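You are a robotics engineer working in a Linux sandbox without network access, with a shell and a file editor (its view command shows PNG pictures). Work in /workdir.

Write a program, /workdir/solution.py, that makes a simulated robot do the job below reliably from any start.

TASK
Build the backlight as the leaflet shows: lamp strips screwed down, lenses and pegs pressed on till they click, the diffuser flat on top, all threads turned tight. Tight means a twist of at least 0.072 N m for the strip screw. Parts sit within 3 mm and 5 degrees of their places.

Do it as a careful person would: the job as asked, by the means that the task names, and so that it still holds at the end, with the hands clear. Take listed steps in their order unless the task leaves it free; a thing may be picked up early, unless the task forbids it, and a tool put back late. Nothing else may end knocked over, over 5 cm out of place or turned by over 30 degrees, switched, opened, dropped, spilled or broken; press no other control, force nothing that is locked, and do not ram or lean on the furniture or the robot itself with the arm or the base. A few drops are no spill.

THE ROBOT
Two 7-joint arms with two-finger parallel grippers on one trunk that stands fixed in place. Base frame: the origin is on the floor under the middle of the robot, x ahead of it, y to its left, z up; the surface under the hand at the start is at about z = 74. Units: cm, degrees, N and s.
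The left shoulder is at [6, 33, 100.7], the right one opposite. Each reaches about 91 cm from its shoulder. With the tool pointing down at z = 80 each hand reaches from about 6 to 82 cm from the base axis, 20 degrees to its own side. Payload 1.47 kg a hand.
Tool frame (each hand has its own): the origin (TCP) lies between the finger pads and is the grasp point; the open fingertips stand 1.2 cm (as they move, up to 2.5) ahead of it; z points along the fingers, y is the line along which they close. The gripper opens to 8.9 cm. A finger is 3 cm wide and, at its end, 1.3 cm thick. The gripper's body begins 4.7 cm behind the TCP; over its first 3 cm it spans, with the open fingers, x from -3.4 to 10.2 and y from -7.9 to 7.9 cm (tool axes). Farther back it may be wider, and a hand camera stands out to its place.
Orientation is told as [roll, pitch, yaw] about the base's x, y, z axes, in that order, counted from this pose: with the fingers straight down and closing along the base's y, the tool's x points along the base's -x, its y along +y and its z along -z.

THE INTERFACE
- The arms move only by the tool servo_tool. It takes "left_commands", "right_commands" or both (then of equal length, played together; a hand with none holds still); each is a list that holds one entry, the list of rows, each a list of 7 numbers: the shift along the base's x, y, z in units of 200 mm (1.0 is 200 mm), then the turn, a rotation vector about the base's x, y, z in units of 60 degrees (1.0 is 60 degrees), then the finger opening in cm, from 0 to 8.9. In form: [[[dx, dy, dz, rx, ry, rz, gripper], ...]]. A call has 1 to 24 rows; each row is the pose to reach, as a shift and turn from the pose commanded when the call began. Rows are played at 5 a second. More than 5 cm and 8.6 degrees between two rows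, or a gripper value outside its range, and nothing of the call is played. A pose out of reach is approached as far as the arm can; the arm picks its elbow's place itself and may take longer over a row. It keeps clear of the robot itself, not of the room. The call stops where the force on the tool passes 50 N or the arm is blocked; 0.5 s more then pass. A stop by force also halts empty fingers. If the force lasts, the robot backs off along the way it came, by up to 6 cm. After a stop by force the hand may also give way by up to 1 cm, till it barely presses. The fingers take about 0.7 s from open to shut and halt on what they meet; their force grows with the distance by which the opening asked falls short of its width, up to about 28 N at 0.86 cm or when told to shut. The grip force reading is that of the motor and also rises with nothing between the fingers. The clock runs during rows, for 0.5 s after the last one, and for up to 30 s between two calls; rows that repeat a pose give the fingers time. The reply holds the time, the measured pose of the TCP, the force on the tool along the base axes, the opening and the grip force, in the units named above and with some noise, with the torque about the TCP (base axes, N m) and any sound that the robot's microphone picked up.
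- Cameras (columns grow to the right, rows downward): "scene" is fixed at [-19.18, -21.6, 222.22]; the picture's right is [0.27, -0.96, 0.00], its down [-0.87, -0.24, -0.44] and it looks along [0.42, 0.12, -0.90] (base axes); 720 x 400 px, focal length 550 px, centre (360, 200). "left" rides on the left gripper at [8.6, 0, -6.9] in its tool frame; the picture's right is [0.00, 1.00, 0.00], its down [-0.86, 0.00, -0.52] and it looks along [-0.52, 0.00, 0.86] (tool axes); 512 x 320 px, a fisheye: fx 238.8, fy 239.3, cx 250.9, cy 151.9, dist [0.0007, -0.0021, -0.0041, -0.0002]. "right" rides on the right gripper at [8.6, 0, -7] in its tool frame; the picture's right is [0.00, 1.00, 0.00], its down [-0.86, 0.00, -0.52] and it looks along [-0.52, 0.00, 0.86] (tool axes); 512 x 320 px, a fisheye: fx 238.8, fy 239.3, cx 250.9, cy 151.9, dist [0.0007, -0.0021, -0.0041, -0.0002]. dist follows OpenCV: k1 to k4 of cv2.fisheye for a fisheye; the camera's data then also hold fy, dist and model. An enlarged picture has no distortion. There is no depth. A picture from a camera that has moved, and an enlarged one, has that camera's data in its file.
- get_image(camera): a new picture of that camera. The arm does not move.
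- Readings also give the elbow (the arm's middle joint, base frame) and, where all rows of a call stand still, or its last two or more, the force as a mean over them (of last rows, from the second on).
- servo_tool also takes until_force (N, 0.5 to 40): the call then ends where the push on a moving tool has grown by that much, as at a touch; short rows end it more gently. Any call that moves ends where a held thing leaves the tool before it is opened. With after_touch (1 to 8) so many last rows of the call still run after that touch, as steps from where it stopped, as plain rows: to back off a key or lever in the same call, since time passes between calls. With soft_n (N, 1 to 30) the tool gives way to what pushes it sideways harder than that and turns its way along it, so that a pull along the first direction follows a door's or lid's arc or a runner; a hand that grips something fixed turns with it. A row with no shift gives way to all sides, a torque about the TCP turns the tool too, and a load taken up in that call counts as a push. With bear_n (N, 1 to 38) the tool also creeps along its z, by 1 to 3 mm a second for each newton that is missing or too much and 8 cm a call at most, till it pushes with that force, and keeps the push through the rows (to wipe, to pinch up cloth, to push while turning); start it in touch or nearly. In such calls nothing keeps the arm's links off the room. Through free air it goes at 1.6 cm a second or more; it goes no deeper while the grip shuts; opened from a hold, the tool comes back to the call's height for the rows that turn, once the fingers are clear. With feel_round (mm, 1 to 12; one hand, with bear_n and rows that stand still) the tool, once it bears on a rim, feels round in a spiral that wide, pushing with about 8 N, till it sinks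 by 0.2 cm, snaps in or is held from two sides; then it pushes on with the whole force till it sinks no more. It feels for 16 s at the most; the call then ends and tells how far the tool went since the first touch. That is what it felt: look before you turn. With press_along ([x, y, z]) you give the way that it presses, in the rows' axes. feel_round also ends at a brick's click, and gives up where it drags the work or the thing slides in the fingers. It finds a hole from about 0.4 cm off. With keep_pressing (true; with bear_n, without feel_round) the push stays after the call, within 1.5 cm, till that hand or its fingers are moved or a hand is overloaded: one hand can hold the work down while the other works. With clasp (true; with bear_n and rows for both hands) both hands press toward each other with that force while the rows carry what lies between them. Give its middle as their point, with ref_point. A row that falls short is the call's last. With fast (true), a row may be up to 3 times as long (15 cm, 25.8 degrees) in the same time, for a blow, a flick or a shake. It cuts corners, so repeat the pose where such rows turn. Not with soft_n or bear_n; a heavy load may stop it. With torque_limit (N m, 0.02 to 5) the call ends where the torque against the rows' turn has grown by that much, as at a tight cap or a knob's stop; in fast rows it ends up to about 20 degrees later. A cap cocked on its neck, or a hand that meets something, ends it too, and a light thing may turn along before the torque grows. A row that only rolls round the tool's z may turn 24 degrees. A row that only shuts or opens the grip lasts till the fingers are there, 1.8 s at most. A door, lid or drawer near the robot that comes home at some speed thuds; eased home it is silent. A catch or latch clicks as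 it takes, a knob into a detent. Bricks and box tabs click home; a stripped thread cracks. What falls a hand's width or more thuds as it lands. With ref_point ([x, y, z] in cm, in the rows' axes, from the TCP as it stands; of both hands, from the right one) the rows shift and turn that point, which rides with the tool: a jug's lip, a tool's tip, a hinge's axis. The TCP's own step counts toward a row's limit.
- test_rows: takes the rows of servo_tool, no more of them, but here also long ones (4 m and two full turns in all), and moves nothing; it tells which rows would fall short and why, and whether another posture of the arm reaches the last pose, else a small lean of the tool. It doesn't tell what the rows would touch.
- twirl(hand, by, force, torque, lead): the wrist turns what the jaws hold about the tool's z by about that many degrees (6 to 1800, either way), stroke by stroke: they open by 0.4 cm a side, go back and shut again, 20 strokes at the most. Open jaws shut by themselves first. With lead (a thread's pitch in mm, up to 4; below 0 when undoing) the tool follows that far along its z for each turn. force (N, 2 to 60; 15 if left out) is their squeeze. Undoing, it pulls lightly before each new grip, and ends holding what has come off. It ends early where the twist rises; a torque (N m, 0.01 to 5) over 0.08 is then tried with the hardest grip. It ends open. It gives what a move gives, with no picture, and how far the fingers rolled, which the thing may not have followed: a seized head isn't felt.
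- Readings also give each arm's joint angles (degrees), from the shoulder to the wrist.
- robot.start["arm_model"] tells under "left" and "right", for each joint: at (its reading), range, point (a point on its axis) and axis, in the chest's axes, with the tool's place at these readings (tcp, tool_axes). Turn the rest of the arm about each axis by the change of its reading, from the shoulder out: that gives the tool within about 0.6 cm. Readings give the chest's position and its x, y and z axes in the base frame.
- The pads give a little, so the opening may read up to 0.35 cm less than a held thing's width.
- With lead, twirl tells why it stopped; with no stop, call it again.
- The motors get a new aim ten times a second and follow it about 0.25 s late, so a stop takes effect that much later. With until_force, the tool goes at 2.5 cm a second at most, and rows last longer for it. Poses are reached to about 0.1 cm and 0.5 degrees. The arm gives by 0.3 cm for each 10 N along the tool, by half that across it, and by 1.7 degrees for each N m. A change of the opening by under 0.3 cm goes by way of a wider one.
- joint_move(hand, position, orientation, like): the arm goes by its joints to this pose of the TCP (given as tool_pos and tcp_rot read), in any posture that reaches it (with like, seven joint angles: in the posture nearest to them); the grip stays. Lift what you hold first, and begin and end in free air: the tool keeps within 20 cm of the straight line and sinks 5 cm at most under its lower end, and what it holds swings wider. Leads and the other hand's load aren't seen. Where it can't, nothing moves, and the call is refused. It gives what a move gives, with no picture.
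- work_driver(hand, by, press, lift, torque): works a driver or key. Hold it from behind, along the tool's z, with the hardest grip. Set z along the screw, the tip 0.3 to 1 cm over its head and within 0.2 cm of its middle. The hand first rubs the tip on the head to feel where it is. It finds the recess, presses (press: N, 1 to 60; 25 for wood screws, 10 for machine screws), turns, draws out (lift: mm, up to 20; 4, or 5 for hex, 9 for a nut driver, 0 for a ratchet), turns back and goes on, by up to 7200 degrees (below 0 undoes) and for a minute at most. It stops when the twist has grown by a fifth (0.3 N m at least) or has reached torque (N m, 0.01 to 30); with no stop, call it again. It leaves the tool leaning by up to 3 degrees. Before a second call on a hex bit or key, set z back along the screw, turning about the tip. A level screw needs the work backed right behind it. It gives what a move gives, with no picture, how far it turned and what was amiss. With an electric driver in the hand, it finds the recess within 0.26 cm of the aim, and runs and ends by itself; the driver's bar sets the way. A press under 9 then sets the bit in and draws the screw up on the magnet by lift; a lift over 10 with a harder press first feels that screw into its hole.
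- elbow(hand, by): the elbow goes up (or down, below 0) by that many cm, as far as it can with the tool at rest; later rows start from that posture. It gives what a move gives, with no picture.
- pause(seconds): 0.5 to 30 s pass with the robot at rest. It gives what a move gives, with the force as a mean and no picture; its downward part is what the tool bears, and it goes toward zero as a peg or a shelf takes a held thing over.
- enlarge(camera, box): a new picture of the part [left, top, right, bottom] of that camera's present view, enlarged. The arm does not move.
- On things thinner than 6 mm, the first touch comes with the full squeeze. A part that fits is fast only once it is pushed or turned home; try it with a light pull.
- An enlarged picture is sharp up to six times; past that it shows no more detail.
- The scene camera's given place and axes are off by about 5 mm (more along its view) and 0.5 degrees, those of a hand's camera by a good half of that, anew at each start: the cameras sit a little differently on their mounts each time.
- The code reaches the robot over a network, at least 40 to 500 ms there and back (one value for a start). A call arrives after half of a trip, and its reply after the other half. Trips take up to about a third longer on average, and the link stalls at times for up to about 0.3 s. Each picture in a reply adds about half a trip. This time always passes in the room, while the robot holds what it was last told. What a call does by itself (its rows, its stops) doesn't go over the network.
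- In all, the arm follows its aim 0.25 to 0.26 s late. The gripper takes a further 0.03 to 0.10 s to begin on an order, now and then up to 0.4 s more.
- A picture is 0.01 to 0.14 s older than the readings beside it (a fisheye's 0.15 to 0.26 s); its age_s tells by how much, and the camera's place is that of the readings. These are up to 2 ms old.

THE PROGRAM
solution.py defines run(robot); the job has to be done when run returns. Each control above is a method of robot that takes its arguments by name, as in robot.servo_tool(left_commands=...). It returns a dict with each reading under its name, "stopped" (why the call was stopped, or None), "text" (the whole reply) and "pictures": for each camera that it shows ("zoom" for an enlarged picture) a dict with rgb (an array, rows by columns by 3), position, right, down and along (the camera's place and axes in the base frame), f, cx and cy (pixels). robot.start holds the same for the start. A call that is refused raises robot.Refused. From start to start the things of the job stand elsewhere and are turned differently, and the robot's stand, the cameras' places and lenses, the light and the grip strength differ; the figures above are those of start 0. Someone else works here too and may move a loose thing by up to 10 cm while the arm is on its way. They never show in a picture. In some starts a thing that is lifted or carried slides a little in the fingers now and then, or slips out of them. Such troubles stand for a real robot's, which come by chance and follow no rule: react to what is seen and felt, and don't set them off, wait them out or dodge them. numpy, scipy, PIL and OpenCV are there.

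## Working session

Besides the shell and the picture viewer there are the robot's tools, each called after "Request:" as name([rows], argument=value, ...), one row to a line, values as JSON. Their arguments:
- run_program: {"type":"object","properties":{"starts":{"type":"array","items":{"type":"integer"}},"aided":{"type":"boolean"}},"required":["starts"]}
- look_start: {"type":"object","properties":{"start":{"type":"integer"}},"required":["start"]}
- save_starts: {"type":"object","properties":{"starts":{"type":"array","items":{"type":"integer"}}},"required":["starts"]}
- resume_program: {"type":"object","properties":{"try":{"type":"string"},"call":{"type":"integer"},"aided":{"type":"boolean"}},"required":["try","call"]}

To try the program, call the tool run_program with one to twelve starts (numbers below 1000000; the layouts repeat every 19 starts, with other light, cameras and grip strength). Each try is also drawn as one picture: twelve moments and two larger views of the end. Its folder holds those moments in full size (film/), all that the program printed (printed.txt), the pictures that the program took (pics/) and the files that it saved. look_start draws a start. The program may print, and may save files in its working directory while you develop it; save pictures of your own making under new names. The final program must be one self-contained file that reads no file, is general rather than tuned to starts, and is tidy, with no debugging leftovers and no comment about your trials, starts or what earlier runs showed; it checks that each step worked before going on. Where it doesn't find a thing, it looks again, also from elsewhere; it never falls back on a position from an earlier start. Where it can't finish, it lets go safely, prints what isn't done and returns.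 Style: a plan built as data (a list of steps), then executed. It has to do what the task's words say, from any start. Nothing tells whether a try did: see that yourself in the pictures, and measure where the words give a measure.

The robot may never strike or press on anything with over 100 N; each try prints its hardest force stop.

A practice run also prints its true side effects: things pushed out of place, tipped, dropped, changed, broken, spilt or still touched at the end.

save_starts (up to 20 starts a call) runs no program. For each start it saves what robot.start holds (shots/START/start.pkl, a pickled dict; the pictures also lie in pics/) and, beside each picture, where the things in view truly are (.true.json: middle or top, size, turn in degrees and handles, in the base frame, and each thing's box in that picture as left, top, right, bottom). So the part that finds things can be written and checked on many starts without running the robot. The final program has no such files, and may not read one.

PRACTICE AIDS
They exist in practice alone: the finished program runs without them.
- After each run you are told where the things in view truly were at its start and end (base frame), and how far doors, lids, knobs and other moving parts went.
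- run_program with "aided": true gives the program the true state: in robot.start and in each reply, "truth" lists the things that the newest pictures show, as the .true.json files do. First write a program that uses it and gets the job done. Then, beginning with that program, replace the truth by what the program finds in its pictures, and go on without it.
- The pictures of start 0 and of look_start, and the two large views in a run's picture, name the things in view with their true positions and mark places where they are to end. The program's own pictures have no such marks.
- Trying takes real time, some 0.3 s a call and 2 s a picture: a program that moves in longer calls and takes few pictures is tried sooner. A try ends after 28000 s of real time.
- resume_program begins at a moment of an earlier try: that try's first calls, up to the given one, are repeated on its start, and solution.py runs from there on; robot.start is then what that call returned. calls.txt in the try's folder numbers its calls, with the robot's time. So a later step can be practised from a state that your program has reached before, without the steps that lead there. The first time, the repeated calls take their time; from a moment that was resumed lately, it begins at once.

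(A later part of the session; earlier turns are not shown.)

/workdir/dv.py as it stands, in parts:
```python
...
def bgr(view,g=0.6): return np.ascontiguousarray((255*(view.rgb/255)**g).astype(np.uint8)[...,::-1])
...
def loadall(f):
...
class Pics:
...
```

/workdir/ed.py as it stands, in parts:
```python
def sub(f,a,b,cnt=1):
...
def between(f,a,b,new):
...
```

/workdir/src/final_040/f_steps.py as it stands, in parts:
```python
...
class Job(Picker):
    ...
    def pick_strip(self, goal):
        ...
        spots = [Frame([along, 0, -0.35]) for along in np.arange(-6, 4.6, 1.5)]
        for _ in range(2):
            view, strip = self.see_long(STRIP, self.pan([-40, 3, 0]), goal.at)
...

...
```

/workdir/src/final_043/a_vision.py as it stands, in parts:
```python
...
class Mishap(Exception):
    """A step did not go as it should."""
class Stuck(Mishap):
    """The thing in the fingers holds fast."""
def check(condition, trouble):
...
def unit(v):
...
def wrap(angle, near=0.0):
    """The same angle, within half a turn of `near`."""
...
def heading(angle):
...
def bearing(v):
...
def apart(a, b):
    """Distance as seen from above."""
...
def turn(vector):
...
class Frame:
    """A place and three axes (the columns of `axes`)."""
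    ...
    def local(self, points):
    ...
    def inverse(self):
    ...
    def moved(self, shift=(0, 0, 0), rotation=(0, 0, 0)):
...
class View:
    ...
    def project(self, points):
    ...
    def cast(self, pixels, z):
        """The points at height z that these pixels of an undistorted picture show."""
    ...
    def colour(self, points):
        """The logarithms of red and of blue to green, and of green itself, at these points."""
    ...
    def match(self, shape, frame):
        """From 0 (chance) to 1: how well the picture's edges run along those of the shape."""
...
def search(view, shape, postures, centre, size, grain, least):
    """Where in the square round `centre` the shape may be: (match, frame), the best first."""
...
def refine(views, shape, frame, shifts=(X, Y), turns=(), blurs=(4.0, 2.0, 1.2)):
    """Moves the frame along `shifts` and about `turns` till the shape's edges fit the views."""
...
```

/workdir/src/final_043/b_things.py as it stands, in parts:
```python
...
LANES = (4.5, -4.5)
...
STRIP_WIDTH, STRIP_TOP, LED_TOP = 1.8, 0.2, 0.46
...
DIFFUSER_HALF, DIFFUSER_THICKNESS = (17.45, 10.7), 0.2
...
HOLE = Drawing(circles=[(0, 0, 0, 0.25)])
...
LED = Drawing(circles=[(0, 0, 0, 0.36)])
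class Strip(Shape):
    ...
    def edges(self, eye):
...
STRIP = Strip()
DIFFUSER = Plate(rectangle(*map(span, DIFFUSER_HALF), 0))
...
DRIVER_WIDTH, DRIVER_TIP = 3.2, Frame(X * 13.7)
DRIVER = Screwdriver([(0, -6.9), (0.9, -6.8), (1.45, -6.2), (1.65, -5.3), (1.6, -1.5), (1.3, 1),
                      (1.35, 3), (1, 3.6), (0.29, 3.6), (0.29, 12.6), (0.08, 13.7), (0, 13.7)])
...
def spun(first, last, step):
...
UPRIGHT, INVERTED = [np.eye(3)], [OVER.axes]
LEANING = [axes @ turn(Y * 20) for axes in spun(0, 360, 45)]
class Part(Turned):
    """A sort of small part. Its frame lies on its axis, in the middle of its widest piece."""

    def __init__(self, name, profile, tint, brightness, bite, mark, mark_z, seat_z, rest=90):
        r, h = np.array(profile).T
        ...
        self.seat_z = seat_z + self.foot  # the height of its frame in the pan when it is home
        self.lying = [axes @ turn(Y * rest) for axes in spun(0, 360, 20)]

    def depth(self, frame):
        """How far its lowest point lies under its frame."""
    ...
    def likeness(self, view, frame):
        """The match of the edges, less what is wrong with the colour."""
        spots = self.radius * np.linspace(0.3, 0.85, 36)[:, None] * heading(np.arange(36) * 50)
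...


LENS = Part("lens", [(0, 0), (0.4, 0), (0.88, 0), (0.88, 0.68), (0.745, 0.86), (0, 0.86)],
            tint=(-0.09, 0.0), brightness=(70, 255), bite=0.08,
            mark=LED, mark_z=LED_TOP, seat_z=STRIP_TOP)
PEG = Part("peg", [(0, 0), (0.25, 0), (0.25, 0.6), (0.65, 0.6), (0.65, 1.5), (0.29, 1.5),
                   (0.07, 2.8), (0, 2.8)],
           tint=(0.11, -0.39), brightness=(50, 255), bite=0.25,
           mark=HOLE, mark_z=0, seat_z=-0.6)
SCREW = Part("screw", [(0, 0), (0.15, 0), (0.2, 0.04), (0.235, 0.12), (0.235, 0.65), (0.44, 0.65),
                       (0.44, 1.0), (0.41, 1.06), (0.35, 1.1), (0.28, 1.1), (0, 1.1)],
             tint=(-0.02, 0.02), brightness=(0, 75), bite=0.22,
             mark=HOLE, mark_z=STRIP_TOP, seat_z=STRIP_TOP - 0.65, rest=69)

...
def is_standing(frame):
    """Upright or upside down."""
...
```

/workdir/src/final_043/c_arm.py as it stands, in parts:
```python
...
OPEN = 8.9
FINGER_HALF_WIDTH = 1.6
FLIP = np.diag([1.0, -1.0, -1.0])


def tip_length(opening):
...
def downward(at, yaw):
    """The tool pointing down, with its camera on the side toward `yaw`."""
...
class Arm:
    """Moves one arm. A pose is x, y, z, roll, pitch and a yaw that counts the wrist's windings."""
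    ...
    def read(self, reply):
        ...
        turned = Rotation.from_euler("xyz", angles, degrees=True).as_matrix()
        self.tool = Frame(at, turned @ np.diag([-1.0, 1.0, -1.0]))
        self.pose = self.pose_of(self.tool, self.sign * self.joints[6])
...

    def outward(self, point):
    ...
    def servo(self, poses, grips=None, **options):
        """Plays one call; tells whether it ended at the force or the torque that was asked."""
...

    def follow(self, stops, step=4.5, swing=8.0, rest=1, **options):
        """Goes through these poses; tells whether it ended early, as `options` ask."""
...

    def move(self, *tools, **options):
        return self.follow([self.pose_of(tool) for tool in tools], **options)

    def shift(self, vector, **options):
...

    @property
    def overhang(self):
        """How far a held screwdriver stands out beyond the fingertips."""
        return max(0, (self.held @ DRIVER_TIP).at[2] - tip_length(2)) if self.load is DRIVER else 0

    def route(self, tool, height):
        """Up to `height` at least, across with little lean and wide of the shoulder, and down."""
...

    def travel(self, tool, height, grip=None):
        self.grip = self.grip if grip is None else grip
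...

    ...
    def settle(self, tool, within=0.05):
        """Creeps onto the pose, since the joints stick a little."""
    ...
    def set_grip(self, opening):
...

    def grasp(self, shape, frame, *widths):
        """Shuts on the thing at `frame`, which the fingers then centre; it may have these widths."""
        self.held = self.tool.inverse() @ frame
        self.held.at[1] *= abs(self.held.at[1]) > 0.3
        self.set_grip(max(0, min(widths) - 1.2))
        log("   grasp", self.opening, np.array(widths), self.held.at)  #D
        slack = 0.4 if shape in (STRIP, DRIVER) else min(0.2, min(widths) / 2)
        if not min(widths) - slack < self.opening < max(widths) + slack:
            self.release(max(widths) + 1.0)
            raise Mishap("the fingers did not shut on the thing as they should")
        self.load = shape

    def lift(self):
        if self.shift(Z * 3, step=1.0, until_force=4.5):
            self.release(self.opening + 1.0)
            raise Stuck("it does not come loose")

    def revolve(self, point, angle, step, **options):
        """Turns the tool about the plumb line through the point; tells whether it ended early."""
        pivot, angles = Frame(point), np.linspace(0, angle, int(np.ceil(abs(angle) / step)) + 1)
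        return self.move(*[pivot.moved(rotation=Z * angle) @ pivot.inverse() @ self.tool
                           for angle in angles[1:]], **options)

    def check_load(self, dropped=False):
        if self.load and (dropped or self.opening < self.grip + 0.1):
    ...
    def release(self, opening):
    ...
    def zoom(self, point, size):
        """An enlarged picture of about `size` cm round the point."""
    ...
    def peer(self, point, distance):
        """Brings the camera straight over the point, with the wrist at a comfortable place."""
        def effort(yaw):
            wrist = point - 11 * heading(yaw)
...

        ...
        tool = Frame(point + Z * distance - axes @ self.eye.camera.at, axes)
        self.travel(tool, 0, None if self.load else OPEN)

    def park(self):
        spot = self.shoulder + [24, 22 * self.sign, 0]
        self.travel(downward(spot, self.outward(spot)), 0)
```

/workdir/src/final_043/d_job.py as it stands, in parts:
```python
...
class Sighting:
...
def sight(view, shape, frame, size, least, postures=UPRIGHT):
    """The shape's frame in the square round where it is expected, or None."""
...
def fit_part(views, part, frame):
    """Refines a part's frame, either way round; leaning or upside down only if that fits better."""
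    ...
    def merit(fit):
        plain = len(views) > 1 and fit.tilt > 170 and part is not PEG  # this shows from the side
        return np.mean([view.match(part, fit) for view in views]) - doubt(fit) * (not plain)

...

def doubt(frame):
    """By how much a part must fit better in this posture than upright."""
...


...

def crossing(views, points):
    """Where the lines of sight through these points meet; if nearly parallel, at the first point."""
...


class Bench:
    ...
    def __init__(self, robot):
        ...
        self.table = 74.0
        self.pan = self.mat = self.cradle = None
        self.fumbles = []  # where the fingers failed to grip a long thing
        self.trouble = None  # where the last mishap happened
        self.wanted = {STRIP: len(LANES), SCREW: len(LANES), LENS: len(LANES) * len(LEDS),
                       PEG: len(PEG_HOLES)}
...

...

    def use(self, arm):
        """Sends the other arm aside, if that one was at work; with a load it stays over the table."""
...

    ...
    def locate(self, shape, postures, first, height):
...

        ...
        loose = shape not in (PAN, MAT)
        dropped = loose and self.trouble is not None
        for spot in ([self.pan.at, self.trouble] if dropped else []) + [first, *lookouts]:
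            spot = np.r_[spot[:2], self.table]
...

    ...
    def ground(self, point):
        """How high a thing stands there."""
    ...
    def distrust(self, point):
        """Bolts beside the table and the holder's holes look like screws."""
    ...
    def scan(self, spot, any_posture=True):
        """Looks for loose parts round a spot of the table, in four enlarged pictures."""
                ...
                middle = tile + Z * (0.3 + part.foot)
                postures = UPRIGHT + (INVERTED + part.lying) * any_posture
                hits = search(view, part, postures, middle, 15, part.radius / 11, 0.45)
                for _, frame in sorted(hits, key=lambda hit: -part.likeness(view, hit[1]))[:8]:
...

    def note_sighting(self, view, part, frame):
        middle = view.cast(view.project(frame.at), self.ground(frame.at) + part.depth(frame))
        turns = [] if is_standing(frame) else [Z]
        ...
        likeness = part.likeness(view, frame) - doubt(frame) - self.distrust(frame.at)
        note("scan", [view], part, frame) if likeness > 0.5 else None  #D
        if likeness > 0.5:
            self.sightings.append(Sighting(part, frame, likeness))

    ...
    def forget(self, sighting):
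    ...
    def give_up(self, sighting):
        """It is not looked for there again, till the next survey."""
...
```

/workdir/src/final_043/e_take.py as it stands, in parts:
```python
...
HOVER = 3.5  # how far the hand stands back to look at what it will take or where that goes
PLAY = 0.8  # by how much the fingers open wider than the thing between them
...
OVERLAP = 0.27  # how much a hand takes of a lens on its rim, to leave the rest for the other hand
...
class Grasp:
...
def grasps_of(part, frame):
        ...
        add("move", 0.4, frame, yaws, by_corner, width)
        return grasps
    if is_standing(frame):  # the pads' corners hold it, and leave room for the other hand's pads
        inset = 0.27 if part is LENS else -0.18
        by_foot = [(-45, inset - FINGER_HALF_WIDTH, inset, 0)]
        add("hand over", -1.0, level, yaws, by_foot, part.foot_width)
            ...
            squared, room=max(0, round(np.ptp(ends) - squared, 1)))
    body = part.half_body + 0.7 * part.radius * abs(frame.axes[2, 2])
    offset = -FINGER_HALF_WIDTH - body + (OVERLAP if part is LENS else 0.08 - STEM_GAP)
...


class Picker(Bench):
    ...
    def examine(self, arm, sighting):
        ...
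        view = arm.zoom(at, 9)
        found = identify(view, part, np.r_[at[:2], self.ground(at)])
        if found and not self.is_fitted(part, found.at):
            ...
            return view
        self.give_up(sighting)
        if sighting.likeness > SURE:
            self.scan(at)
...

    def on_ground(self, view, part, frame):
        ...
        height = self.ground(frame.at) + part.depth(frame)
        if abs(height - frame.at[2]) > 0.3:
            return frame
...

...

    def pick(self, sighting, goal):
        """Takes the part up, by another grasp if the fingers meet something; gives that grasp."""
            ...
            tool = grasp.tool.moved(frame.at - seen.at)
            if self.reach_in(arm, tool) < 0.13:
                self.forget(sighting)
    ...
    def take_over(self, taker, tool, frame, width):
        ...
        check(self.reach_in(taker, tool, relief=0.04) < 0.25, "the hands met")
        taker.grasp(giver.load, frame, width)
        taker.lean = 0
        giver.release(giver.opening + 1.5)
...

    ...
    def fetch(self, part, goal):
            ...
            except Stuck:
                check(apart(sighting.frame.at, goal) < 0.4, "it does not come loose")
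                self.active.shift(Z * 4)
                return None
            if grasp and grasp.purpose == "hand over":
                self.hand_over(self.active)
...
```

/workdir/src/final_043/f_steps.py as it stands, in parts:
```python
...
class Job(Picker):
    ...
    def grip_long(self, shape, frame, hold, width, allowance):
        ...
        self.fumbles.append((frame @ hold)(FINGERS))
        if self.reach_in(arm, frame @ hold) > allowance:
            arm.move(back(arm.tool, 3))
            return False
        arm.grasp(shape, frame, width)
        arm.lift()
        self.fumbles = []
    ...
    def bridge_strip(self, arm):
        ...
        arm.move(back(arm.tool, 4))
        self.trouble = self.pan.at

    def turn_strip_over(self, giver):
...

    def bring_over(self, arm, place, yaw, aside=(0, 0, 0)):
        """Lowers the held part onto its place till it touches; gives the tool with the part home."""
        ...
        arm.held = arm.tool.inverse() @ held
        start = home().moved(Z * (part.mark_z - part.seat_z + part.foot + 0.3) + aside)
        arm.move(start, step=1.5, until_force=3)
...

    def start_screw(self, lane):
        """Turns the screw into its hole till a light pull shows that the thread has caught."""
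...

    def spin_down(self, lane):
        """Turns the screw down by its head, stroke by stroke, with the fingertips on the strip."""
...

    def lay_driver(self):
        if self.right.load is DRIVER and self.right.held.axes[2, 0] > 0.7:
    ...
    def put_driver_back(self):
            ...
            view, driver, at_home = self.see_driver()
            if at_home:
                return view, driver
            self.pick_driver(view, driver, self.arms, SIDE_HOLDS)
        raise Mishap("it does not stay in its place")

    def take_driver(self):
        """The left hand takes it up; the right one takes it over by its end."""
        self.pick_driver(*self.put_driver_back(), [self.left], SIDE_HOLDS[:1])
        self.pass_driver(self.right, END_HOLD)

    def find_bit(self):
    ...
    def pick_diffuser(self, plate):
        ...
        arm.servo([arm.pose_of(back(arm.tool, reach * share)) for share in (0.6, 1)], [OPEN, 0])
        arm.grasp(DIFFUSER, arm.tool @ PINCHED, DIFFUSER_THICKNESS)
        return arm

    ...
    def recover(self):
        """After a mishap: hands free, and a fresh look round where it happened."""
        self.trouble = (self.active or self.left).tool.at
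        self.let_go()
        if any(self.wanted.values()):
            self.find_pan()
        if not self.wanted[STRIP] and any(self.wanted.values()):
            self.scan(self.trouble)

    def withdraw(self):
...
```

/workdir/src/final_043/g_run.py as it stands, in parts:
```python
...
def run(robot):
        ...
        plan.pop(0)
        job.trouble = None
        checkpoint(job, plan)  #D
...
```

View /tmp/a.png

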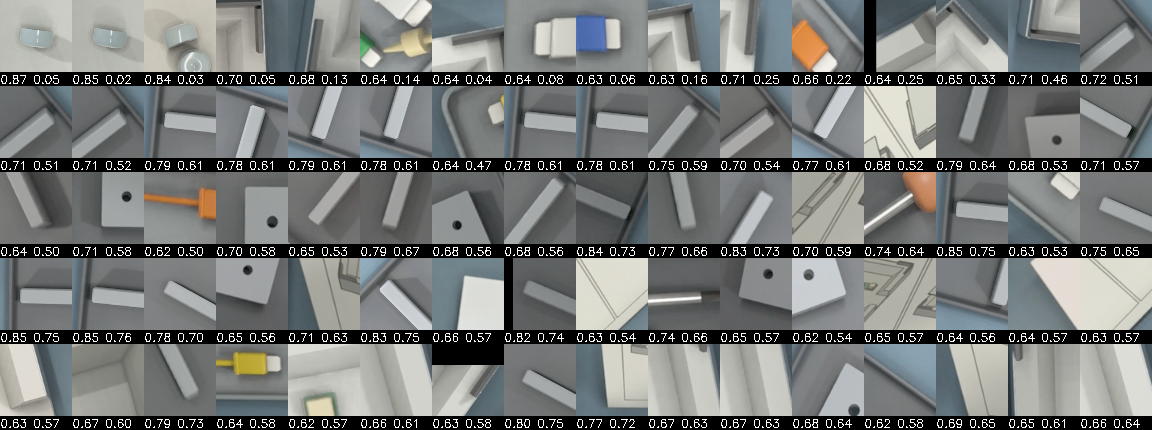

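```bash
cd /workdir; cp -r src/final src/final_044; python3 - <<'E'
exec(open('ed.py').read())
B,C,D,E_,F='b_things.py','c_arm.py','d_job.py','e_take.py','f_steps.py'
print(open('ed.py').read())
E
sed -n 1,60p src/final/a_vision.py; cat src/sel.py src/drops.py; cat build.sh
```

```text
def sub(f,a,b,cnt=1):
    p='/workdir/src/final/'+f; s=open(p).read(); assert a in s,(f,a); open(p,'w').write(s.replace(a,b,cnt))
def between(f,a,b,new):
    p='/workdir/src/final/'+f; s=open(p).read(); i=s.index(a); j=s.index(b,i); open(p,'w').write(s[:i]+new+s[j:])

"""Builds the television backlight: strips, screws, lenses, pegs and diffuser.

Things are found by fitting their edges to the hand cameras' pictures. The job is a list of steps
(see make_plan); each step checks its own result and is tried again after a mishap.
Lengths are in cm, angles in degrees and forces in N.
"""
from contextlib import suppress
from dataclasses import dataclass, field
from functools import cache
from heapq import heapify, heappop, heappush
from itertools import product

import cv2
import numpy as np
from scipy.optimize import least_squares, minimize
from scipy.spatial.transform import Rotation

X, Y, Z = np.eye(3)


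class Mishap(Exception):
    """A step did not go as it should."""


class Stuck(Mishap):
    """The thing in the fingers holds fast."""


def check(condition, trouble):
    if not condition:
        raise Mishap(trouble)


# ---------------------------------------------------------------- geometry

def unit(v):
    return v / np.linalg.norm(v, axis=-1, keepdims=True)


def wrap(angle, near=0.0):
    """The same angle, within half a turn of `near`."""
    return near + (angle - near + 180) % 360 - 180


def heading(angle):
    angle = np.radians(angle)
    return np.stack([np.cos(angle), np.sin(angle), 0 * angle], axis=-1)


def bearing(v):
    return np.degrees(np.arctan2(v[1], v[0]))


def apart(a, b):
    """Distance as seen from above."""
    return np.linalg.norm(np.asarray(a)[..., :2] - np.asarray(b)[..., :2], axis=-1)


def turn(vector):
    return Rotation.from_rotvec(vector, degrees=True).as_matrix()
STARTS={3: [48.23, 20.4, 99.15], 8: [45.71, 20.99, 104.65], 5: [45.07, 10.56, 101.68], 17: [38.28, 8.23, 107.99], 9: [38.6, 25.53, 109.07], 2: [43.0, 17.11, 100.76], 11: [43.16, 16.72, 101.27], 13: [36.3, 14.69, 109.09], 6: [46.37, 22.94, 99.85], 14: [51.6, 9.14, 101.59], 7: [43.8, 14.94, 105.35], 0: [47.43, 46.19, 108.36], 10: [46.56, 26.21, 99.36], 18: [40.28, 22.79, 104.77], 15: [58.31, 32.33, 101.22], 12: [40.53, 22.35, 106.21], 16: [42.48, 18.36, 104.37], 4: [46.36, 33.07, 105.83], 1: [47.23, 43.34, 100.68]}
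def which(job):
    p=np.array(job.robot.start['left_tool_pos']); return min(STARTS,key=lambda k:np.linalg.norm(p-STARTS[k]))
def once(f,*a):
    def step(job):
        try: f(job,*a)
        except Mishap as m:
            log('X MISHAP',m)
            with suppress(Mishap): job.let_go()
    return ('exp',step,())
def tr(arm,at,name,r=2):
    T=arm.zoom(at,6).picture['truth']
    return [(t['centre'],t['yaw'],t['tilt'],t['foot_top_z'][0]) for t in T if name in t['name'] and apart(t['centre'],at)<r]
def force_drops(job,counts,p,seed):
    rng=np.random.default_rng(seed); fo=Arm.follow
    def follow(s,stops,**o):
        P=np.array([s.pose,*stops]); d=np.r_[0,np.cumsum(np.linalg.norm(np.diff(P[:,:3],axis=0),axis=1)+1e-6)]
        if counts.get(s.load,0)>0 and d[-1]>8 and 'until_force' not in o and rng.uniform()<p:
            counts[s.load]-=1; x=rng.uniform()*d[-1]; n=np.searchsorted(d,x)
            at=np.array([np.interp(x,d,c) for c in P.T]); fo(s,list(P[1:n])+[at],**o)
            load,g=s.load,s.grip; s.release(min(OPEN,s.opening+1.5)); s.set_grip(g); s.load=load
            log('X DROPPED',name_of(load),s.side,s.pose)
            s.check_load(True)
        return fo(s,stops,**o)
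    Arm.follow=follow
#!/bin/bash
# build.sh dev [extra.py ...] | build.sh final
cd /workdir/src/final
if [ "$1" = final ]; then cat [a-g]_*.py | grep -v '#D$' > /workdir/solution.py
else shift; cat [a-g]_*.py z_dev.py > /workdir/solution.py; for f in "$@"; do cat /workdir/$f >> /workdir/solution.py; done; fi
cd /workdir && python3 -m py_compile solution.py && python3 -m pyflakes solution.py 2>/dev/null | head; wc -l solution.py
```

```bash
cd /workdir; python3 - <<'E'
exec(open('ed.py').read())
B,C,D,E_,F='b_things.py','c_arm.py','d_job.py','e_take.py','f_steps.py'
# --- parts
sub(B,"def __init__(self, name, profile, tint, brightness, bite, mark, mark_z, seat_z, rest=90):",
      "def __init__(self, name, profile, tint, brightness, bite, mark, mark_z, seat_z, tilts,\n                 plainness=0.0):")
sub(B,"""        self.lying = [axes @ turn(Y * rest) for axes in spun(0, 360, 20)]
""","""        self.rest = tilts[0]  # how it lies on flat ground; with the other tilts it is propped up
        self.lying, self.propped = (
            [axes @ turn(Y * tilt) for tilt in some for axes in spun(0, 360, 20)]
            for some in (tilts[:1], tilts[1:]))
        self.plainness = plainness  # how easily other things pass for it when it lies
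""")
between(B,'        """The match of the edges, less what is wrong with the colour."""','\n\nLENS = Part','''        """The match of the edges, less what is wrong with the colour or with the surroundings."""
        spots = self.radius * np.linspace(0.3, 0.85, 36)[:, None] * heading(np.arange(36) * 50)
        colour, (low, high) = view.colour(frame(spots)), np.log(np.add(self.brightness, 10))
        wrong = apart(colour, self.tint) + max(0, low - colour[2], colour[2] - high)
        likeness = view.match(self, frame) - 3 * max(0, wrong - 0.13)
        if is_standing(frame):
            return likeness
        aside = 2 * self.radius * unit(np.cross(Z, frame.axes[:, 2]))
        goes_on = max(view.match(self, frame.moved(step)) for step in (aside, -aside))  # like a rail
        return likeness - max(0, goes_on - 0.15) - self.plainness
''')
sub(B,"mark=LED, mark_z=LED_TOP, seat_z=STRIP_TOP)","mark=LED, mark_z=LED_TOP, seat_z=STRIP_TOP, tilts=(90, 55), plainness=0.1)")
sub(B,"mark=HOLE, mark_z=0, seat_z=-0.6)","mark=HOLE, mark_z=0, seat_z=-0.6, tilts=(90, 68, 113))")
sub(B,"seat_z=STRIP_TOP - 0.65, rest=69)","seat_z=STRIP_TOP - 0.65, tilts=(69, 95))")
# --- identify
between(D,"def doubt(frame):","def crossing(",'''def doubt(part, frame):
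    """By how much a part must fit better in this posture than upright."""
    propped = not is_standing(frame) and abs(frame.tilt - part.rest) > 12
    return np.interp(frame.tilt, [0, 1, 7, 40, 140, 180], [0, 1, 0.08, 0.05, 0.05, 0.11]) + 0.04 * propped


def identify(view, part, ground):
    """The frame of such a part near this point of the ground, however it lies, or None."""
    fits = []
    for postures in UPRIGHT, LEANING, part.lying, part.propped:
        middle = ground + Z * part.depth(Frame(axes=postures[0]))
        fits += [fit_part([view], part, guess)
                 for _, guess in search(view, part, postures, middle, 3, 0.035, 0.3)[:1]]
    best = max(fits, key=lambda fit: part.likeness(view, fit) - doubt(part, fit), default=None)
    note("identify", [view], part, best)  #D
    if best and part.likeness(view, best) > 0.55:
        return at_height(view, best, ground[2] + part.depth(best))
    return None


def at_height(view, frame, height):
    """The frame, moved along the line of sight."""
    return Frame(view.cast(view.project(frame.at), height), frame.axes)


''')
sub(D,"- doubt(fit) * (not plain)","- doubt(part, fit) * (not plain)")
sub(D,"postures = UPRIGHT + (INVERTED + part.lying) * any_posture","postures = UPRIGHT + (INVERTED + part.lying + part.propped) * any_posture")
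between(D,"        middle = view.cast(view.project(frame.at), self.ground","        note(\"scan\"",'''        frame = at_height(view, frame, self.ground(frame.at) + part.depth(frame))
        frame = refine([view], part, frame, turns=[] if is_standing(frame) else [Z], blurs=[1.5])
        likeness = part.likeness(view, frame) - doubt(part, frame) - self.distrust(frame.at)
''')
between(E_,"        if abs(height - frame.at[2]) > 0.3:","    def effort(",'''        return frame if abs(height - frame.at[2]) > 0.3 else at_height(view, frame, height)

''')
between(E_,"    body = part.half_body + 0.7","    return grasps\n\n\nclass Picker",'''    if abs(frame.tilt - part.rest) < 15:
        body = part.half_body + 0.7 * part.radius * abs(frame.axes[2, 2])
        offset = -FINGER_HALF_WIDTH - body + (OVERLAP if part is LENS else 0.08 - STEM_GAP)
        add("hand over", -0.8, level, [top + 180], [(0, offset, 0.42, 0)], part.foot_width)
''')
# --- arm
between(C,"    def follow(self, stops","    def move(self, *tools",'''    def pace(self, stops, step, swing):
        """The way from here through these poses, in steps and swings of this size at most."""
        poses = [self.pose]
        for stop in stops:
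            change = stop - poses[-1]
            count = max(0.5, np.linalg.norm(change[:3]) / step, abs(change[3:]).sum() / swing)
            poses += list(np.linspace(poses[-1], stop, int(np.ceil(count)) + 1)[1:])
        return poses[1:]

    def follow(self, stops, step=4.5, swing=8.0, rest=1, **options):
        """Goes through these poses; tells whether it ended early, as `options` ask."""
        while stops:
            start, poses = self.pose, self.pace(stops, step, swing)
            batch, stops = poses + poses[-1:] * rest, []
            if len(batch) > 24:
                batch, stops = poses[:20], poses[20:]
            if self.servo(batch, **options):
                return True
            miss = batch[-1] - self.pose
            if np.linalg.norm(miss[:3]) > 2 or abs(wrap(miss[3:])).max() > 20:
                log("   SHORT", self.pose, batch[-1], np.array(self.joints), [l for l in self.reply["text"].split("\\n") if "hand" in l])  #D
                self.back_out([start, *batch])
                raise Mishap(f"the {self.side} arm fell short")
        return False

    def back_out(self, way):
        """Goes back along the part of the way that was made, so as not to stay in a dead end."""
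        reached = np.linalg.norm(np.array(way) - self.pose, axis=1).argmin()
        self.servo(self.pace(way[:max(1, reached)][::-1], 4.5, 8.0)[:24])
        log("   backed out", self.pose, way[0])  #D

''')
sub(C,'''    def travel(self, tool, height, grip=None):''','''    def unwind(self):
        """In free air, untwists the upper arm: twisted, it runs into the shoulder's limit."""
        if abs(self.joints[2]) > 70 and not self.load:
            angles = Rotation.from_matrix(self.tool.axes @ LEVEL_TOOL).as_euler("xyz", degrees=True)
            like = [-self.sign * self.outward(self.tool.at), 0, 0, 110, 0, 70, self.joints[6]]
            was = self.joints, self.pose  #D
            with suppress(self.robot.Refused):
                self.read(self.robot.joint_move(hand=self.side, position=self.tool.at.tolist(),
                                                orientation=angles.tolist(), like=like))
            log("   unwind", self.side, np.array(was[0]), np.array(self.joints), was[1], self.pose - was[1], self.reply["stopped"])  #D

    def travel(self, tool, height, grip=None):''')
sub(C,"FLIP = np.diag([1.0, -1.0, -1.0])\n","FLIP = np.diag([1.0, -1.0, -1.0])\nLEVEL_TOOL = np.diag([-1.0, 1.0, -1.0])  # the tool's axes when its roll, pitch and yaw read zero\n")
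sub(C,"turned @ np.diag([-1.0, 1.0, -1.0])","turned @ LEVEL_TOOL")
sub(C,"        self.travel(tool, 0, None if self.load else OPEN)\n","        self.travel(tool, 0, None if self.load else OPEN)\n        self.unwind()\n")
sub(C,"        self.travel(downward(spot, self.outward(spot)), 0)\n","        self.travel(downward(spot, self.outward(spot)), 0)\n        self.unwind()\n")
between(C,"    def grasp(self, shape","    def revolve(",'''    def grasp(self, shape, frame, *widths):
        """Shuts on the thing at `frame`; opens again unless it has one of these widths."""
        self.held = self.tool.inverse() @ frame
        self.held.at[1] *= abs(self.held.at[1]) > 0.3  # the fingers centre it
        self.set_grip(max(0, min(widths) - 1.2))
        log("   grasp", self.opening, np.array(widths), self.held.at)  #D
        slack = 0.4 if shape in (STRIP, DRIVER) else min(0.2, min(widths) / 2)
        if min(widths) - slack < self.opening < max(widths) + slack:
            self.load = shape
        else:
            self.release(max(widths) + 1.0)
        return self.load is shape

    def lift(self):
        """Lifts what was just gripped; lets go if it holds fast, or is too heavy for a small part."""
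        start = self.pose
        held_back = self.shift(Z * 3, step=1.0, rest=3, until_force=4.5)
        if held_back or (isinstance(self.load, Part) and self.force[2] < -1.5):
            self.follow([start], step=1.0, until_force=4.5)
            self.release(self.opening + 1.0)
            self.shift(Z * 4)
            raise Stuck("it does not come loose")

''')
between(E_,"            if self.reach_in(arm, tool) < 0.13:","        self.give_up(sighting)\n        raise Mishap(\"the fingers could not",'''            if self.reach_in(arm, tool) < 0.13 and self.shut_on(sighting, grasp, tool):
                self.forget(sighting)
                arm.lift()
                return grasp
            log("   blocked", arm.tool.local(tool.at), fingertips(arm.tool, grasp.width)[:, 2].min())  #D
            sighting.blocked.append(fingertips(tool, grasp.width))
            arm.move(back(tool, HOVER), step=1.5)
''')
sub(E_,"    def pick(self, sighting, goal):",'''    def shut_on(self, sighting, grasp, tool):
        """Tells whether the fingers, which are round the part at `tool`, have got hold of it."""
        arm, part, lying = self.active, sighting.shape, not is_standing(sighting.frame)
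        if grasp.purpose == "hand over" and lying and part is not LENS:
            arm.set_grip(grasp.width + 0.4)
            arm.settle(tool @ Frame(X * -STEM_GAP))
        widths = [grasp.width]
        if grasp.purpose == "move" and lying:  # it may stay askew
            widths += [2 * part.radius, grasp.width + grasp.play - PLAY / 2]
        arm.lean = grasp.lean
        return arm.grasp(part, sighting.frame, *widths)

    def pick(self, sighting, goal):''')
sub(E_,"        taker.grasp(giver.load, frame, width)\n","        check(taker.grasp(giver.load, frame, width), \"the other hand did not get hold of it\")\n")
sub(E_,'''                check(apart(sighting.frame.at, goal) < 0.4, "it does not come loose")
                self.active.shift(Z * 4)
                return None
''','''                if apart(sighting.frame.at, goal) < 0.4:
                    return None
                self.give_up(sighting)
                continue
''')
sub(F,'''        if self.reach_in(arm, frame @ hold) > allowance:
            arm.move(back(arm.tool, 3))
            return False
        arm.grasp(shape, frame, width)
''','''        if self.reach_in(arm, frame @ hold) > allowance or not arm.grasp(shape, frame, width):
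            arm.move(back(arm.tool, 3))
            return False
''')
sub(F,"        arm.grasp(DIFFUSER, arm.tool @ PINCHED, DIFFUSER_THICKNESS)\n","        check(arm.grasp(DIFFUSER, arm.tool @ PINCHED, DIFFUSER_THICKNESS), \"it is not in the fingers\")\n")
between(F,"    def start_screw(self, lane):","    def spin_down(",'''    def turn_in(self, arm, lane):
        """Turns the held screw into its hole and lets go; tells whether a light pull met a hold."""
        self.bring_over(arm, (0, lane), arm.outward(self.pan(Y * lane)) + 135)
        arm.revolve(arm.tool(arm.held.at), -280, 20, bear_n=4)
        screw = arm.tool @ arm.held
        for lift in 0.15, 0.4:
            arm.shift(Z * 0.3, step=0.15, rest=3)
            log("   pull", arm.force[2], arm.tool.at)  #D
            if holds := arm.force[2] < -2:
                break
        arm.shift(Z * (-0.15 if holds else -lift), step=0.15)
        arm.release(2 * SCREW.radius + PLAY)
        arm.shift(Z * 4)
        if not holds:
            self.sightings.append(Sighting(SCREW, screw, 1.0))
        return holds

    def start_screw(self, lane):
        """If no hold was felt, the screw is taken anew: either it sits fast or it comes out."""
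        for _ in range(4):
            arm = self.fetch(SCREW, self.pan(Y * lane))
            if arm is None or self.turn_in(arm, lane):
                return self.book(SCREW, [0, lane, SCREW.seat_z])
        raise Mishap("its thread does not catch")

''')
sub(F,"for lift in 0.15, 0.4:","for _ in range(2):")
sub(F,"(-0.15 if holds else -lift)","(-0.15 if holds else -0.4)")
sub(F,"def bring_over(self, arm, place, yaw, aside=(0, 0, 0)):","def bring_over(self, arm, place, yaw):")
sub(F,"part.foot + 0.3) + aside)","part.foot + 0.3))")
sub(F,"    def lay_driver(self):",'''    def pull_driver_out(self):
        """Takes the screwdriver if it has slipped over a screw and stands in its head."""
        top, grain = self.pan(Z * 19.2), 0.1
        view = self.active.zoom(self.pan.at, 48).from_above(top, 20, grain)
        red, green, _ = np.log(view.rgb + 10.0).transpose(2, 0, 1)
        inside = cv2.distanceTransform(np.uint8(red - green > 0.3), cv2.DIST_L2, 5) * grain
        log("   orange", inside.max())  #D
        if inside.max() < 1.25:
            return
        end = view.cast(np.argwhere(inside == inside.max())[0, ::-1], top[2])
        tip = min((self.pan([0, lane, 0.3]) for lane in LANES), key=lambda tip: apart(tip, end))
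        arm = self.use(self.right)
        lean = turn(np.degrees(np.cross(Z, unit(end - tip))))
        axes = lean @ downward(end, arm.outward(end)).axes @ END_HOLD.axes.T
        driver = Frame(tip, axes) @ DRIVER_TIP.inverse()
        arm.travel(back(driver @ END_HOLD, 7), 0, DRIVER_WIDTH + 2.5)
        arm.move(back(driver @ END_HOLD, HOVER), step=1.5)
        self.grip_long(DRIVER, driver, END_HOLD, DRIVER_WIDTH, 0.4)

    def lay_driver(self):''')
sub(F,'''        if not self.wanted[STRIP] and any(self.wanted.values()):
            self.scan(self.trouble)
''','''        if self.driver_out:
            self.pull_driver_out()
        elif not self.wanted[STRIP] and any(self.wanted.values()):
            self.scan(self.trouble)
''')
sub(F,'''            if at_home:
                return view, driver
''','''            if at_home:
                self.driver_out = False
                return view, driver
''')
sub(F,'''SIDE_HOLDS[:1])
''','''SIDE_HOLDS[:1])
        self.driver_out = True
''')
sub(D,"        self.pan = self.mat = self.cradle = None\n","        self.pan = self.mat = self.cradle = None\n        self.driver_out = False\n")
E
grep -n "doubt(" src/final/*.py src/t1[5-9].py | cut -c1-140; ./build.sh dev; cat src/t18.py
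```

```text
src/final/d_job.py:51:        return np.mean([view.match(part, fit) for view in views]) - doubt(part, fit) * (not plain)
src/final/d_job.py:56:def doubt(part, frame):
src/final/d_job.py:69:    best = max(fits, key=lambda fit: part.likeness(view, fit) - doubt(part, fit), default=None)
src/final/d_job.py:293:        likeness = part.likeness(view, frame) - doubt(part, frame) - self.distrust(frame.at)
2243 solution.py
def drive(job):
    if job.right.load is not DRIVER: job.take_driver()
    job.find_bit()
def dev_filter(job,plan):
    k=which(job)
    job.wanted.update({STRIP:0,SCREW:0,PEG:0,LENS:0})
    if k!=10:
        job.wanted[STRIP]=2; force_drops(job,{STRIP:3},0.6,k)
        return plan[:3]
    force_drops(job,{DRIVER:2},0.4,k)
    return [plan[0]]+[('drive',drive,()),plan[9]]*2
```

```bash
cd /workdir; python3 - <<'E'
exec(open('ed.py').read())
sub('e_take.py',"            arm.move(back(tool, HOVER), step=1.5)\n","            arm.move(back(tool, HOVER), step=1.5)\n            view = None\n")
E
cat > src/t20.py <<'E'
def dev_filter(job,plan):
    if int(job.robot.start['left_tool_pos'][0]*100)%3==0:
        po=Arm.point; n=[1]
        def point(s,tip,target):
            po(s,tip,target)
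            if n[0] and s.load is DRIVER:
                n[0]=0; s.shift(Z*-0.5,step=0.15,until_force=2); s.release(5.5); s.shift(Z*3); log('X DROPPED driver'); raise Mishap('test drop')
        Arm.point=point
    return plan
E
./build.sh dev src/t20.py; python3 - <<'E'
exec(open('dv.py').read())
P=Pics('044_start105'); T=np.array([35.6,-14.1,75.5])
for i in (152,156):
    v=P[i]; t=time.time()
    hits=search(v,PEG,UPRIGHT+INVERTED+PEG.lying+PEG.propped,np.r_[T[:2],75.35],15,PEG.radius/11,0.45)
    print(time.time()-t,[(round(s,2),round(f.tilt),round(PEG.likeness(v,f),2)) for s,f in hits if apart(f.at,T)<1.2])
    f=identify(v,PEG,np.r_[T[:2],74.9]); print(f and (f.at.round(2),f.tilt,PEG.likeness(v,f)))
P=Pics('044_start103')
for i,at in (99,[26.44,3.23,74.43]),(107,[32.6,16.78,75.63]),(143,[32,21.45,75.63]),(118,[32.06,21.67,74.43]):
    f=identify(P[i],LENS,np.array(at)); print(i,f and (f.at.round(2),f.tilt,LENS.likeness(P[i],f)))
Q=Pics('044_start98'); top=np.array([42.5,-9.15,74.9+19.2])
for i in 86,92:
    view=Q[i].from_above(top,20,0.1)
    red, green, _ = np.log(view.rgb + 10.0).transpose(2, 0, 1)
    inside = cv2.distanceTransform(np.uint8(red - green > 0.3), cv2.DIST_L2, 5) * 0.1
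    print(inside.max(), view.cast(np.argwhere(inside == inside.max())[0, ::-1], top[2]))
E
```

```text
2253 solution.py
2.1994407176971436 [(np.float32(0.49), 180, np.float64(0.44))]
None
1.7788171768188477 [(np.float32(0.46), 68, np.float64(0.42)), (np.float32(0.45), 68, np.float64(0.48))]
(array([ 35.44, -14.35,  75.67]), 111.99999999999999, np.float64(0.5644592381342753))
99 (array([26.45,  3.23, 74.77]), 0.0, np.float64(0.9714834836416054))
107 None
143 None
118 None
1.5196899 [ 42.55 -10.    94.1 ]
1.5981398 [ 42.65 -10.    94.1 ]
```

```bash
cd /workdir; python3 - <<'E'
exec(open('dv.py').read())
P=Pics('044_start105'); T=np.array([35.6,-14.1,75.5]); ims=[]
for i in (152,156):
    v=P[i]; res=[]
    for tilt in range(90,141,10):
        h=search(v,PEG,[a@turn(Y*tilt) for a in spun(0,360,8)],T,2,0.04,0.2)[0]; res.append(h); print(i,tilt,round(h[0],2),round(bearing(h[1].axes[:,2])),end=' | ')
    f=max(res,key=lambda h:h[0])[1]; f=refine([v],PEG,f,(X,Y),(X,Y,Z)); print('\n',f.tilt,f.at,v.match(PEG,f),PEG.likeness(v,f))
    u,w=v.project(T).astype(int); big=cv2.resize(bgr(v)[w-60:w+60,u-60:u+60],(480,480),interpolation=cv2.INTER_CUBIC)
    pts,_=PEG.edges(f.local(v.camera.at))
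    for a,b in (v.project(f(pts))-[u-60,w-60]+.5)*4: cv2.circle(big,(int(a),int(b)),1,(0,0,255),-1)
    ims.append(big)
cv2.imwrite('/tmp/a.png',np.hstack(ims))
Q=Pics('044_start98'); end=np.array([42.6,-10,94.1])
for i in 86,92:
  for tip in np.array([[47.0,-9.13,75.2],[38,-9.17,75.2]]):
    lean = turn(np.degrees(np.cross(Z, unit(end - tip))))
    driver = Frame(tip, lean @ downward(end, 0).axes @ END_HOLD.axes.T) @ DRIVER_TIP.inverse()
    print(i,tip,Q[i].match(DRIVER,driver), Q[i].colour(driver(X*np.linspace(0,3,9)[:,None])))
E
```

```text
152 90 0.49 -112 | 152 100 0.51 72 | 152 110 0.54 72 | 152 120 0.44 72 | 152 130 0.41 80 | 152 140 0.41 80 | 
 112.96861164428027 [ 35.44457291 -14.32972015  75.5       ] 0.5586835668810781 0.5586835668810781
156 90 0.51 72 | 156 100 0.46 72 | 156 110 0.57 72 | 156 120 0.52 72 | 156 130 0.44 80 | 156 140 0.42 -112 | 
 112.40875237396472 [ 35.43026985 -14.34102026  75.5       ] 0.5729441429655302 0.5729441429655302
86 [47.   -9.13 75.2 ] 0.6297658089007043 [ 0.61368301 -0.49247649  4.27666612]
86 [38.   -9.17 75.2 ] 0.22571916586458002 [ 0.5994147  -0.45953233  4.55387689]
92 [47.   -9.13 75.2 ] 0.6500457454495775 [ 0.63515992 -0.50147976  4.26267988]
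92 [38.   -9.17 75.2 ] 0.2559911882506973 [ 0.61025952 -0.4168938   4.47733681]
```

View /tmp/a.png

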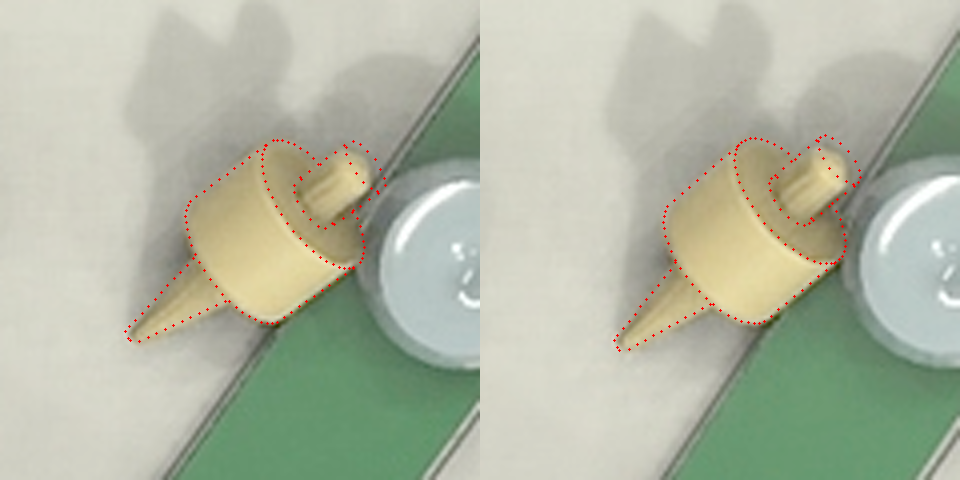

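```bash
cd /workdir; timeout 500 python3 - <<'E'
exec(open('dv.py').read())
def mk(rs,rc,rt=0.07,end=0.0):
    return Part("peg", [(0, 0), (rs-end, 0)]+([(rs,end*1.3)] if end else [])+[(rs, 0.6), (0.65, 0.6), (0.65, 1.5), (rc, 1.5),(rt, 2.8), (0, 2.8)],tint=(0.11, -0.39), brightness=(50, 255), bite=0.25, mark=HOLE, mark_z=0, seat_z=-0.6, tilts=(90, 68, 113))
cases=[]
for d in sorted(glob.glob('runs/04[0-4]*_start*')+glob.glob('runs/038*_start*')):
    fits=[f for f in loadall(d+'/fits.pkl') if f[1]=='peg' and f[0]=='identify' and 50<Frame(f[3],f[4]).tilt<130]
    if fits:
        P=Pics(d[5:]); cases+=[(P[f[2][0]],Frame(f[3],f[4])) for f in fits[:2]]
cases=cases[:14]
P=Pics('044_start105'); odd=[(P[i],Frame([35.44,-14.335,75.5],turn(Z*72)@turn(Y*113))) for i in (152,156)]
print(len(cases))
for a in (0.25,0.29),(0.2,0.29),(0.18,0.29),(0.16,0.29),(0.18,0.25),(0.18,0.25,0.05),(0.18,0.22,0.06),(0.18,0.25,0.07,0.06):
    S=mk(*a); sc=[v.match(S,refine([v],S,f,turns=[Z],blurs=[1.5])) for v,f in cases+odd]
    print(a,np.mean(sc[:-2]).round(3),np.min(sc[:-2]).round(2),np.round(sc[-2:],2))
E
```

```text
7
(0.25, 0.29) 0.786 0.71 [0.56 0.57]
(0.2, 0.29) 0.819 0.71 [0.58 0.58]
(0.18, 0.29) 0.809 0.71 [0.6  0.59]
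(0.16, 0.29) 0.802 0.71 [0.61 0.61]
(0.18, 0.25) 0.795 0.7 [0.6  0.59]
(0.18, 0.25, 0.05) 0.791 0.71 [0.58 0.59]
(0.18, 0.22, 0.06) 0.778 0.7 [0.57 0.58]
(0.18, 0.25, 0.07, 0.06) 0.826 0.73 [0.62 0.62]
```

```bash
cd /workdir; python3 - <<'E'
exec(open('ed.py').read())
B,C,D,E_,F='b_things.py','c_arm.py','d_job.py','e_take.py','f_steps.py'
between(B,'PEG = Part("peg"',"           tint=(0.11",'''PEG = Part("peg", [(0, 0), (0.13, 0), (0.2, 0.08), (0.2, 0.6), (0.65, 0.6), (0.65, 1.5),
                   (0.28, 1.5), (0.07, 2.8), (0, 2.8)],
''')
sub(D,"def identify(view, part, ground):","def identify(view, part, ground, least):")
sub(D,"part.likeness(view, best) > 0.55:","part.likeness(view, best) > least:")
sub(E_,"self.ground(at)])","self.ground(at)], 0.55 - self.leniency)")
sub(D,"part.radius / 11, 0.45)","part.radius / 11, 0.45 - self.leniency)")
sub(D,"        if likeness > 0.5:\n","        if likeness > 0.5 - self.leniency:\n")
sub(D,"if likeness > 0.5 else None  #D","if likeness > 0.5 - self.leniency else None  #D")
sub(D,"        self.trouble = None  # where the last mishap happened\n","        self.troubles = []  # where the mishaps of the present step happened\n")
sub(D,"    def use(self, arm):",'''    @property
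    def leniency(self):
        """The longer a step fails, the poorer a likeness is worth a try."""
        return np.interp(len(self.troubles), [1, 4], [0, 0.15])

    def use(self, arm):''')
sub(D,"        dropped = loose and self.trouble is not None\n        for spot in ([self.pan.at, self.trouble] if dropped else []) + [first, *lookouts]:",
      "        fallen = [self.pan.at, self.troubles[-1]] if loose and self.troubles else []\n        for spot in [*fallen, first, *lookouts]:")
sub(F,"        self.trouble = self.pan.at\n","        self.troubles.append(self.pan.at)\n")
sub(F,"        self.trouble = (self.active or self.left).tool.at\n","        self.troubles.append((self.active or self.left).tool.at)\n")
sub(F,"self.scan(self.trouble)","self.scan(self.troubles[-1])")
sub('g_run.py',"job.trouble = None","job.troubles.clear()")
between(F,"    def pull_driver_out(self):","    def lay_driver(self):",'''    def pull_driver_out(self):
        """Takes the screwdriver if it has slipped over a screw and stands in its head."""
        top, grain = self.pan(Z * 19.2), 0.1
        view = self.active.zoom(self.pan.at, 48)
        flat = view.from_above(top, 20, grain)
        red, green, _ = np.log(flat.rgb + 10.0).transpose(2, 0, 1)
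        inside = cv2.distanceTransform(np.uint8(red - green > 0.3), cv2.DIST_L2, 5) * grain
        log("   orange", inside.max())  #D
        if inside.max() < 1.25:  # no orange disc as wide as the handle's end at that height
            return
        end = flat.cast(np.argwhere(inside == inside.max())[0, ::-1], top[2])
        arm = self.use(self.right)
        plumb = downward(end, arm.outward(end)).axes @ END_HOLD.axes.T
        tips = [Frame(tip, turn(np.degrees(np.cross(Z, unit(end - tip)))) @ plumb)
                for tip in self.pan([[0, lane, 0.3] for lane in LANES])]
        driver = max((tip @ DRIVER_TIP.inverse() for tip in tips),
                     key=lambda frame: view.match(DRIVER, frame))
        arm.travel(back(driver @ END_HOLD, 7), 0, DRIVER_WIDTH + 2.5)
        arm.move(back(driver @ END_HOLD, HOVER), step=1.5)
        self.grip_long(DRIVER, driver, END_HOLD, DRIVER_WIDTH, 0.4)

''')
E
grep -n "\.trouble\b" src/final/*.py; ./build.sh dev src/t20.py
```

```text
2260 solution.py
```

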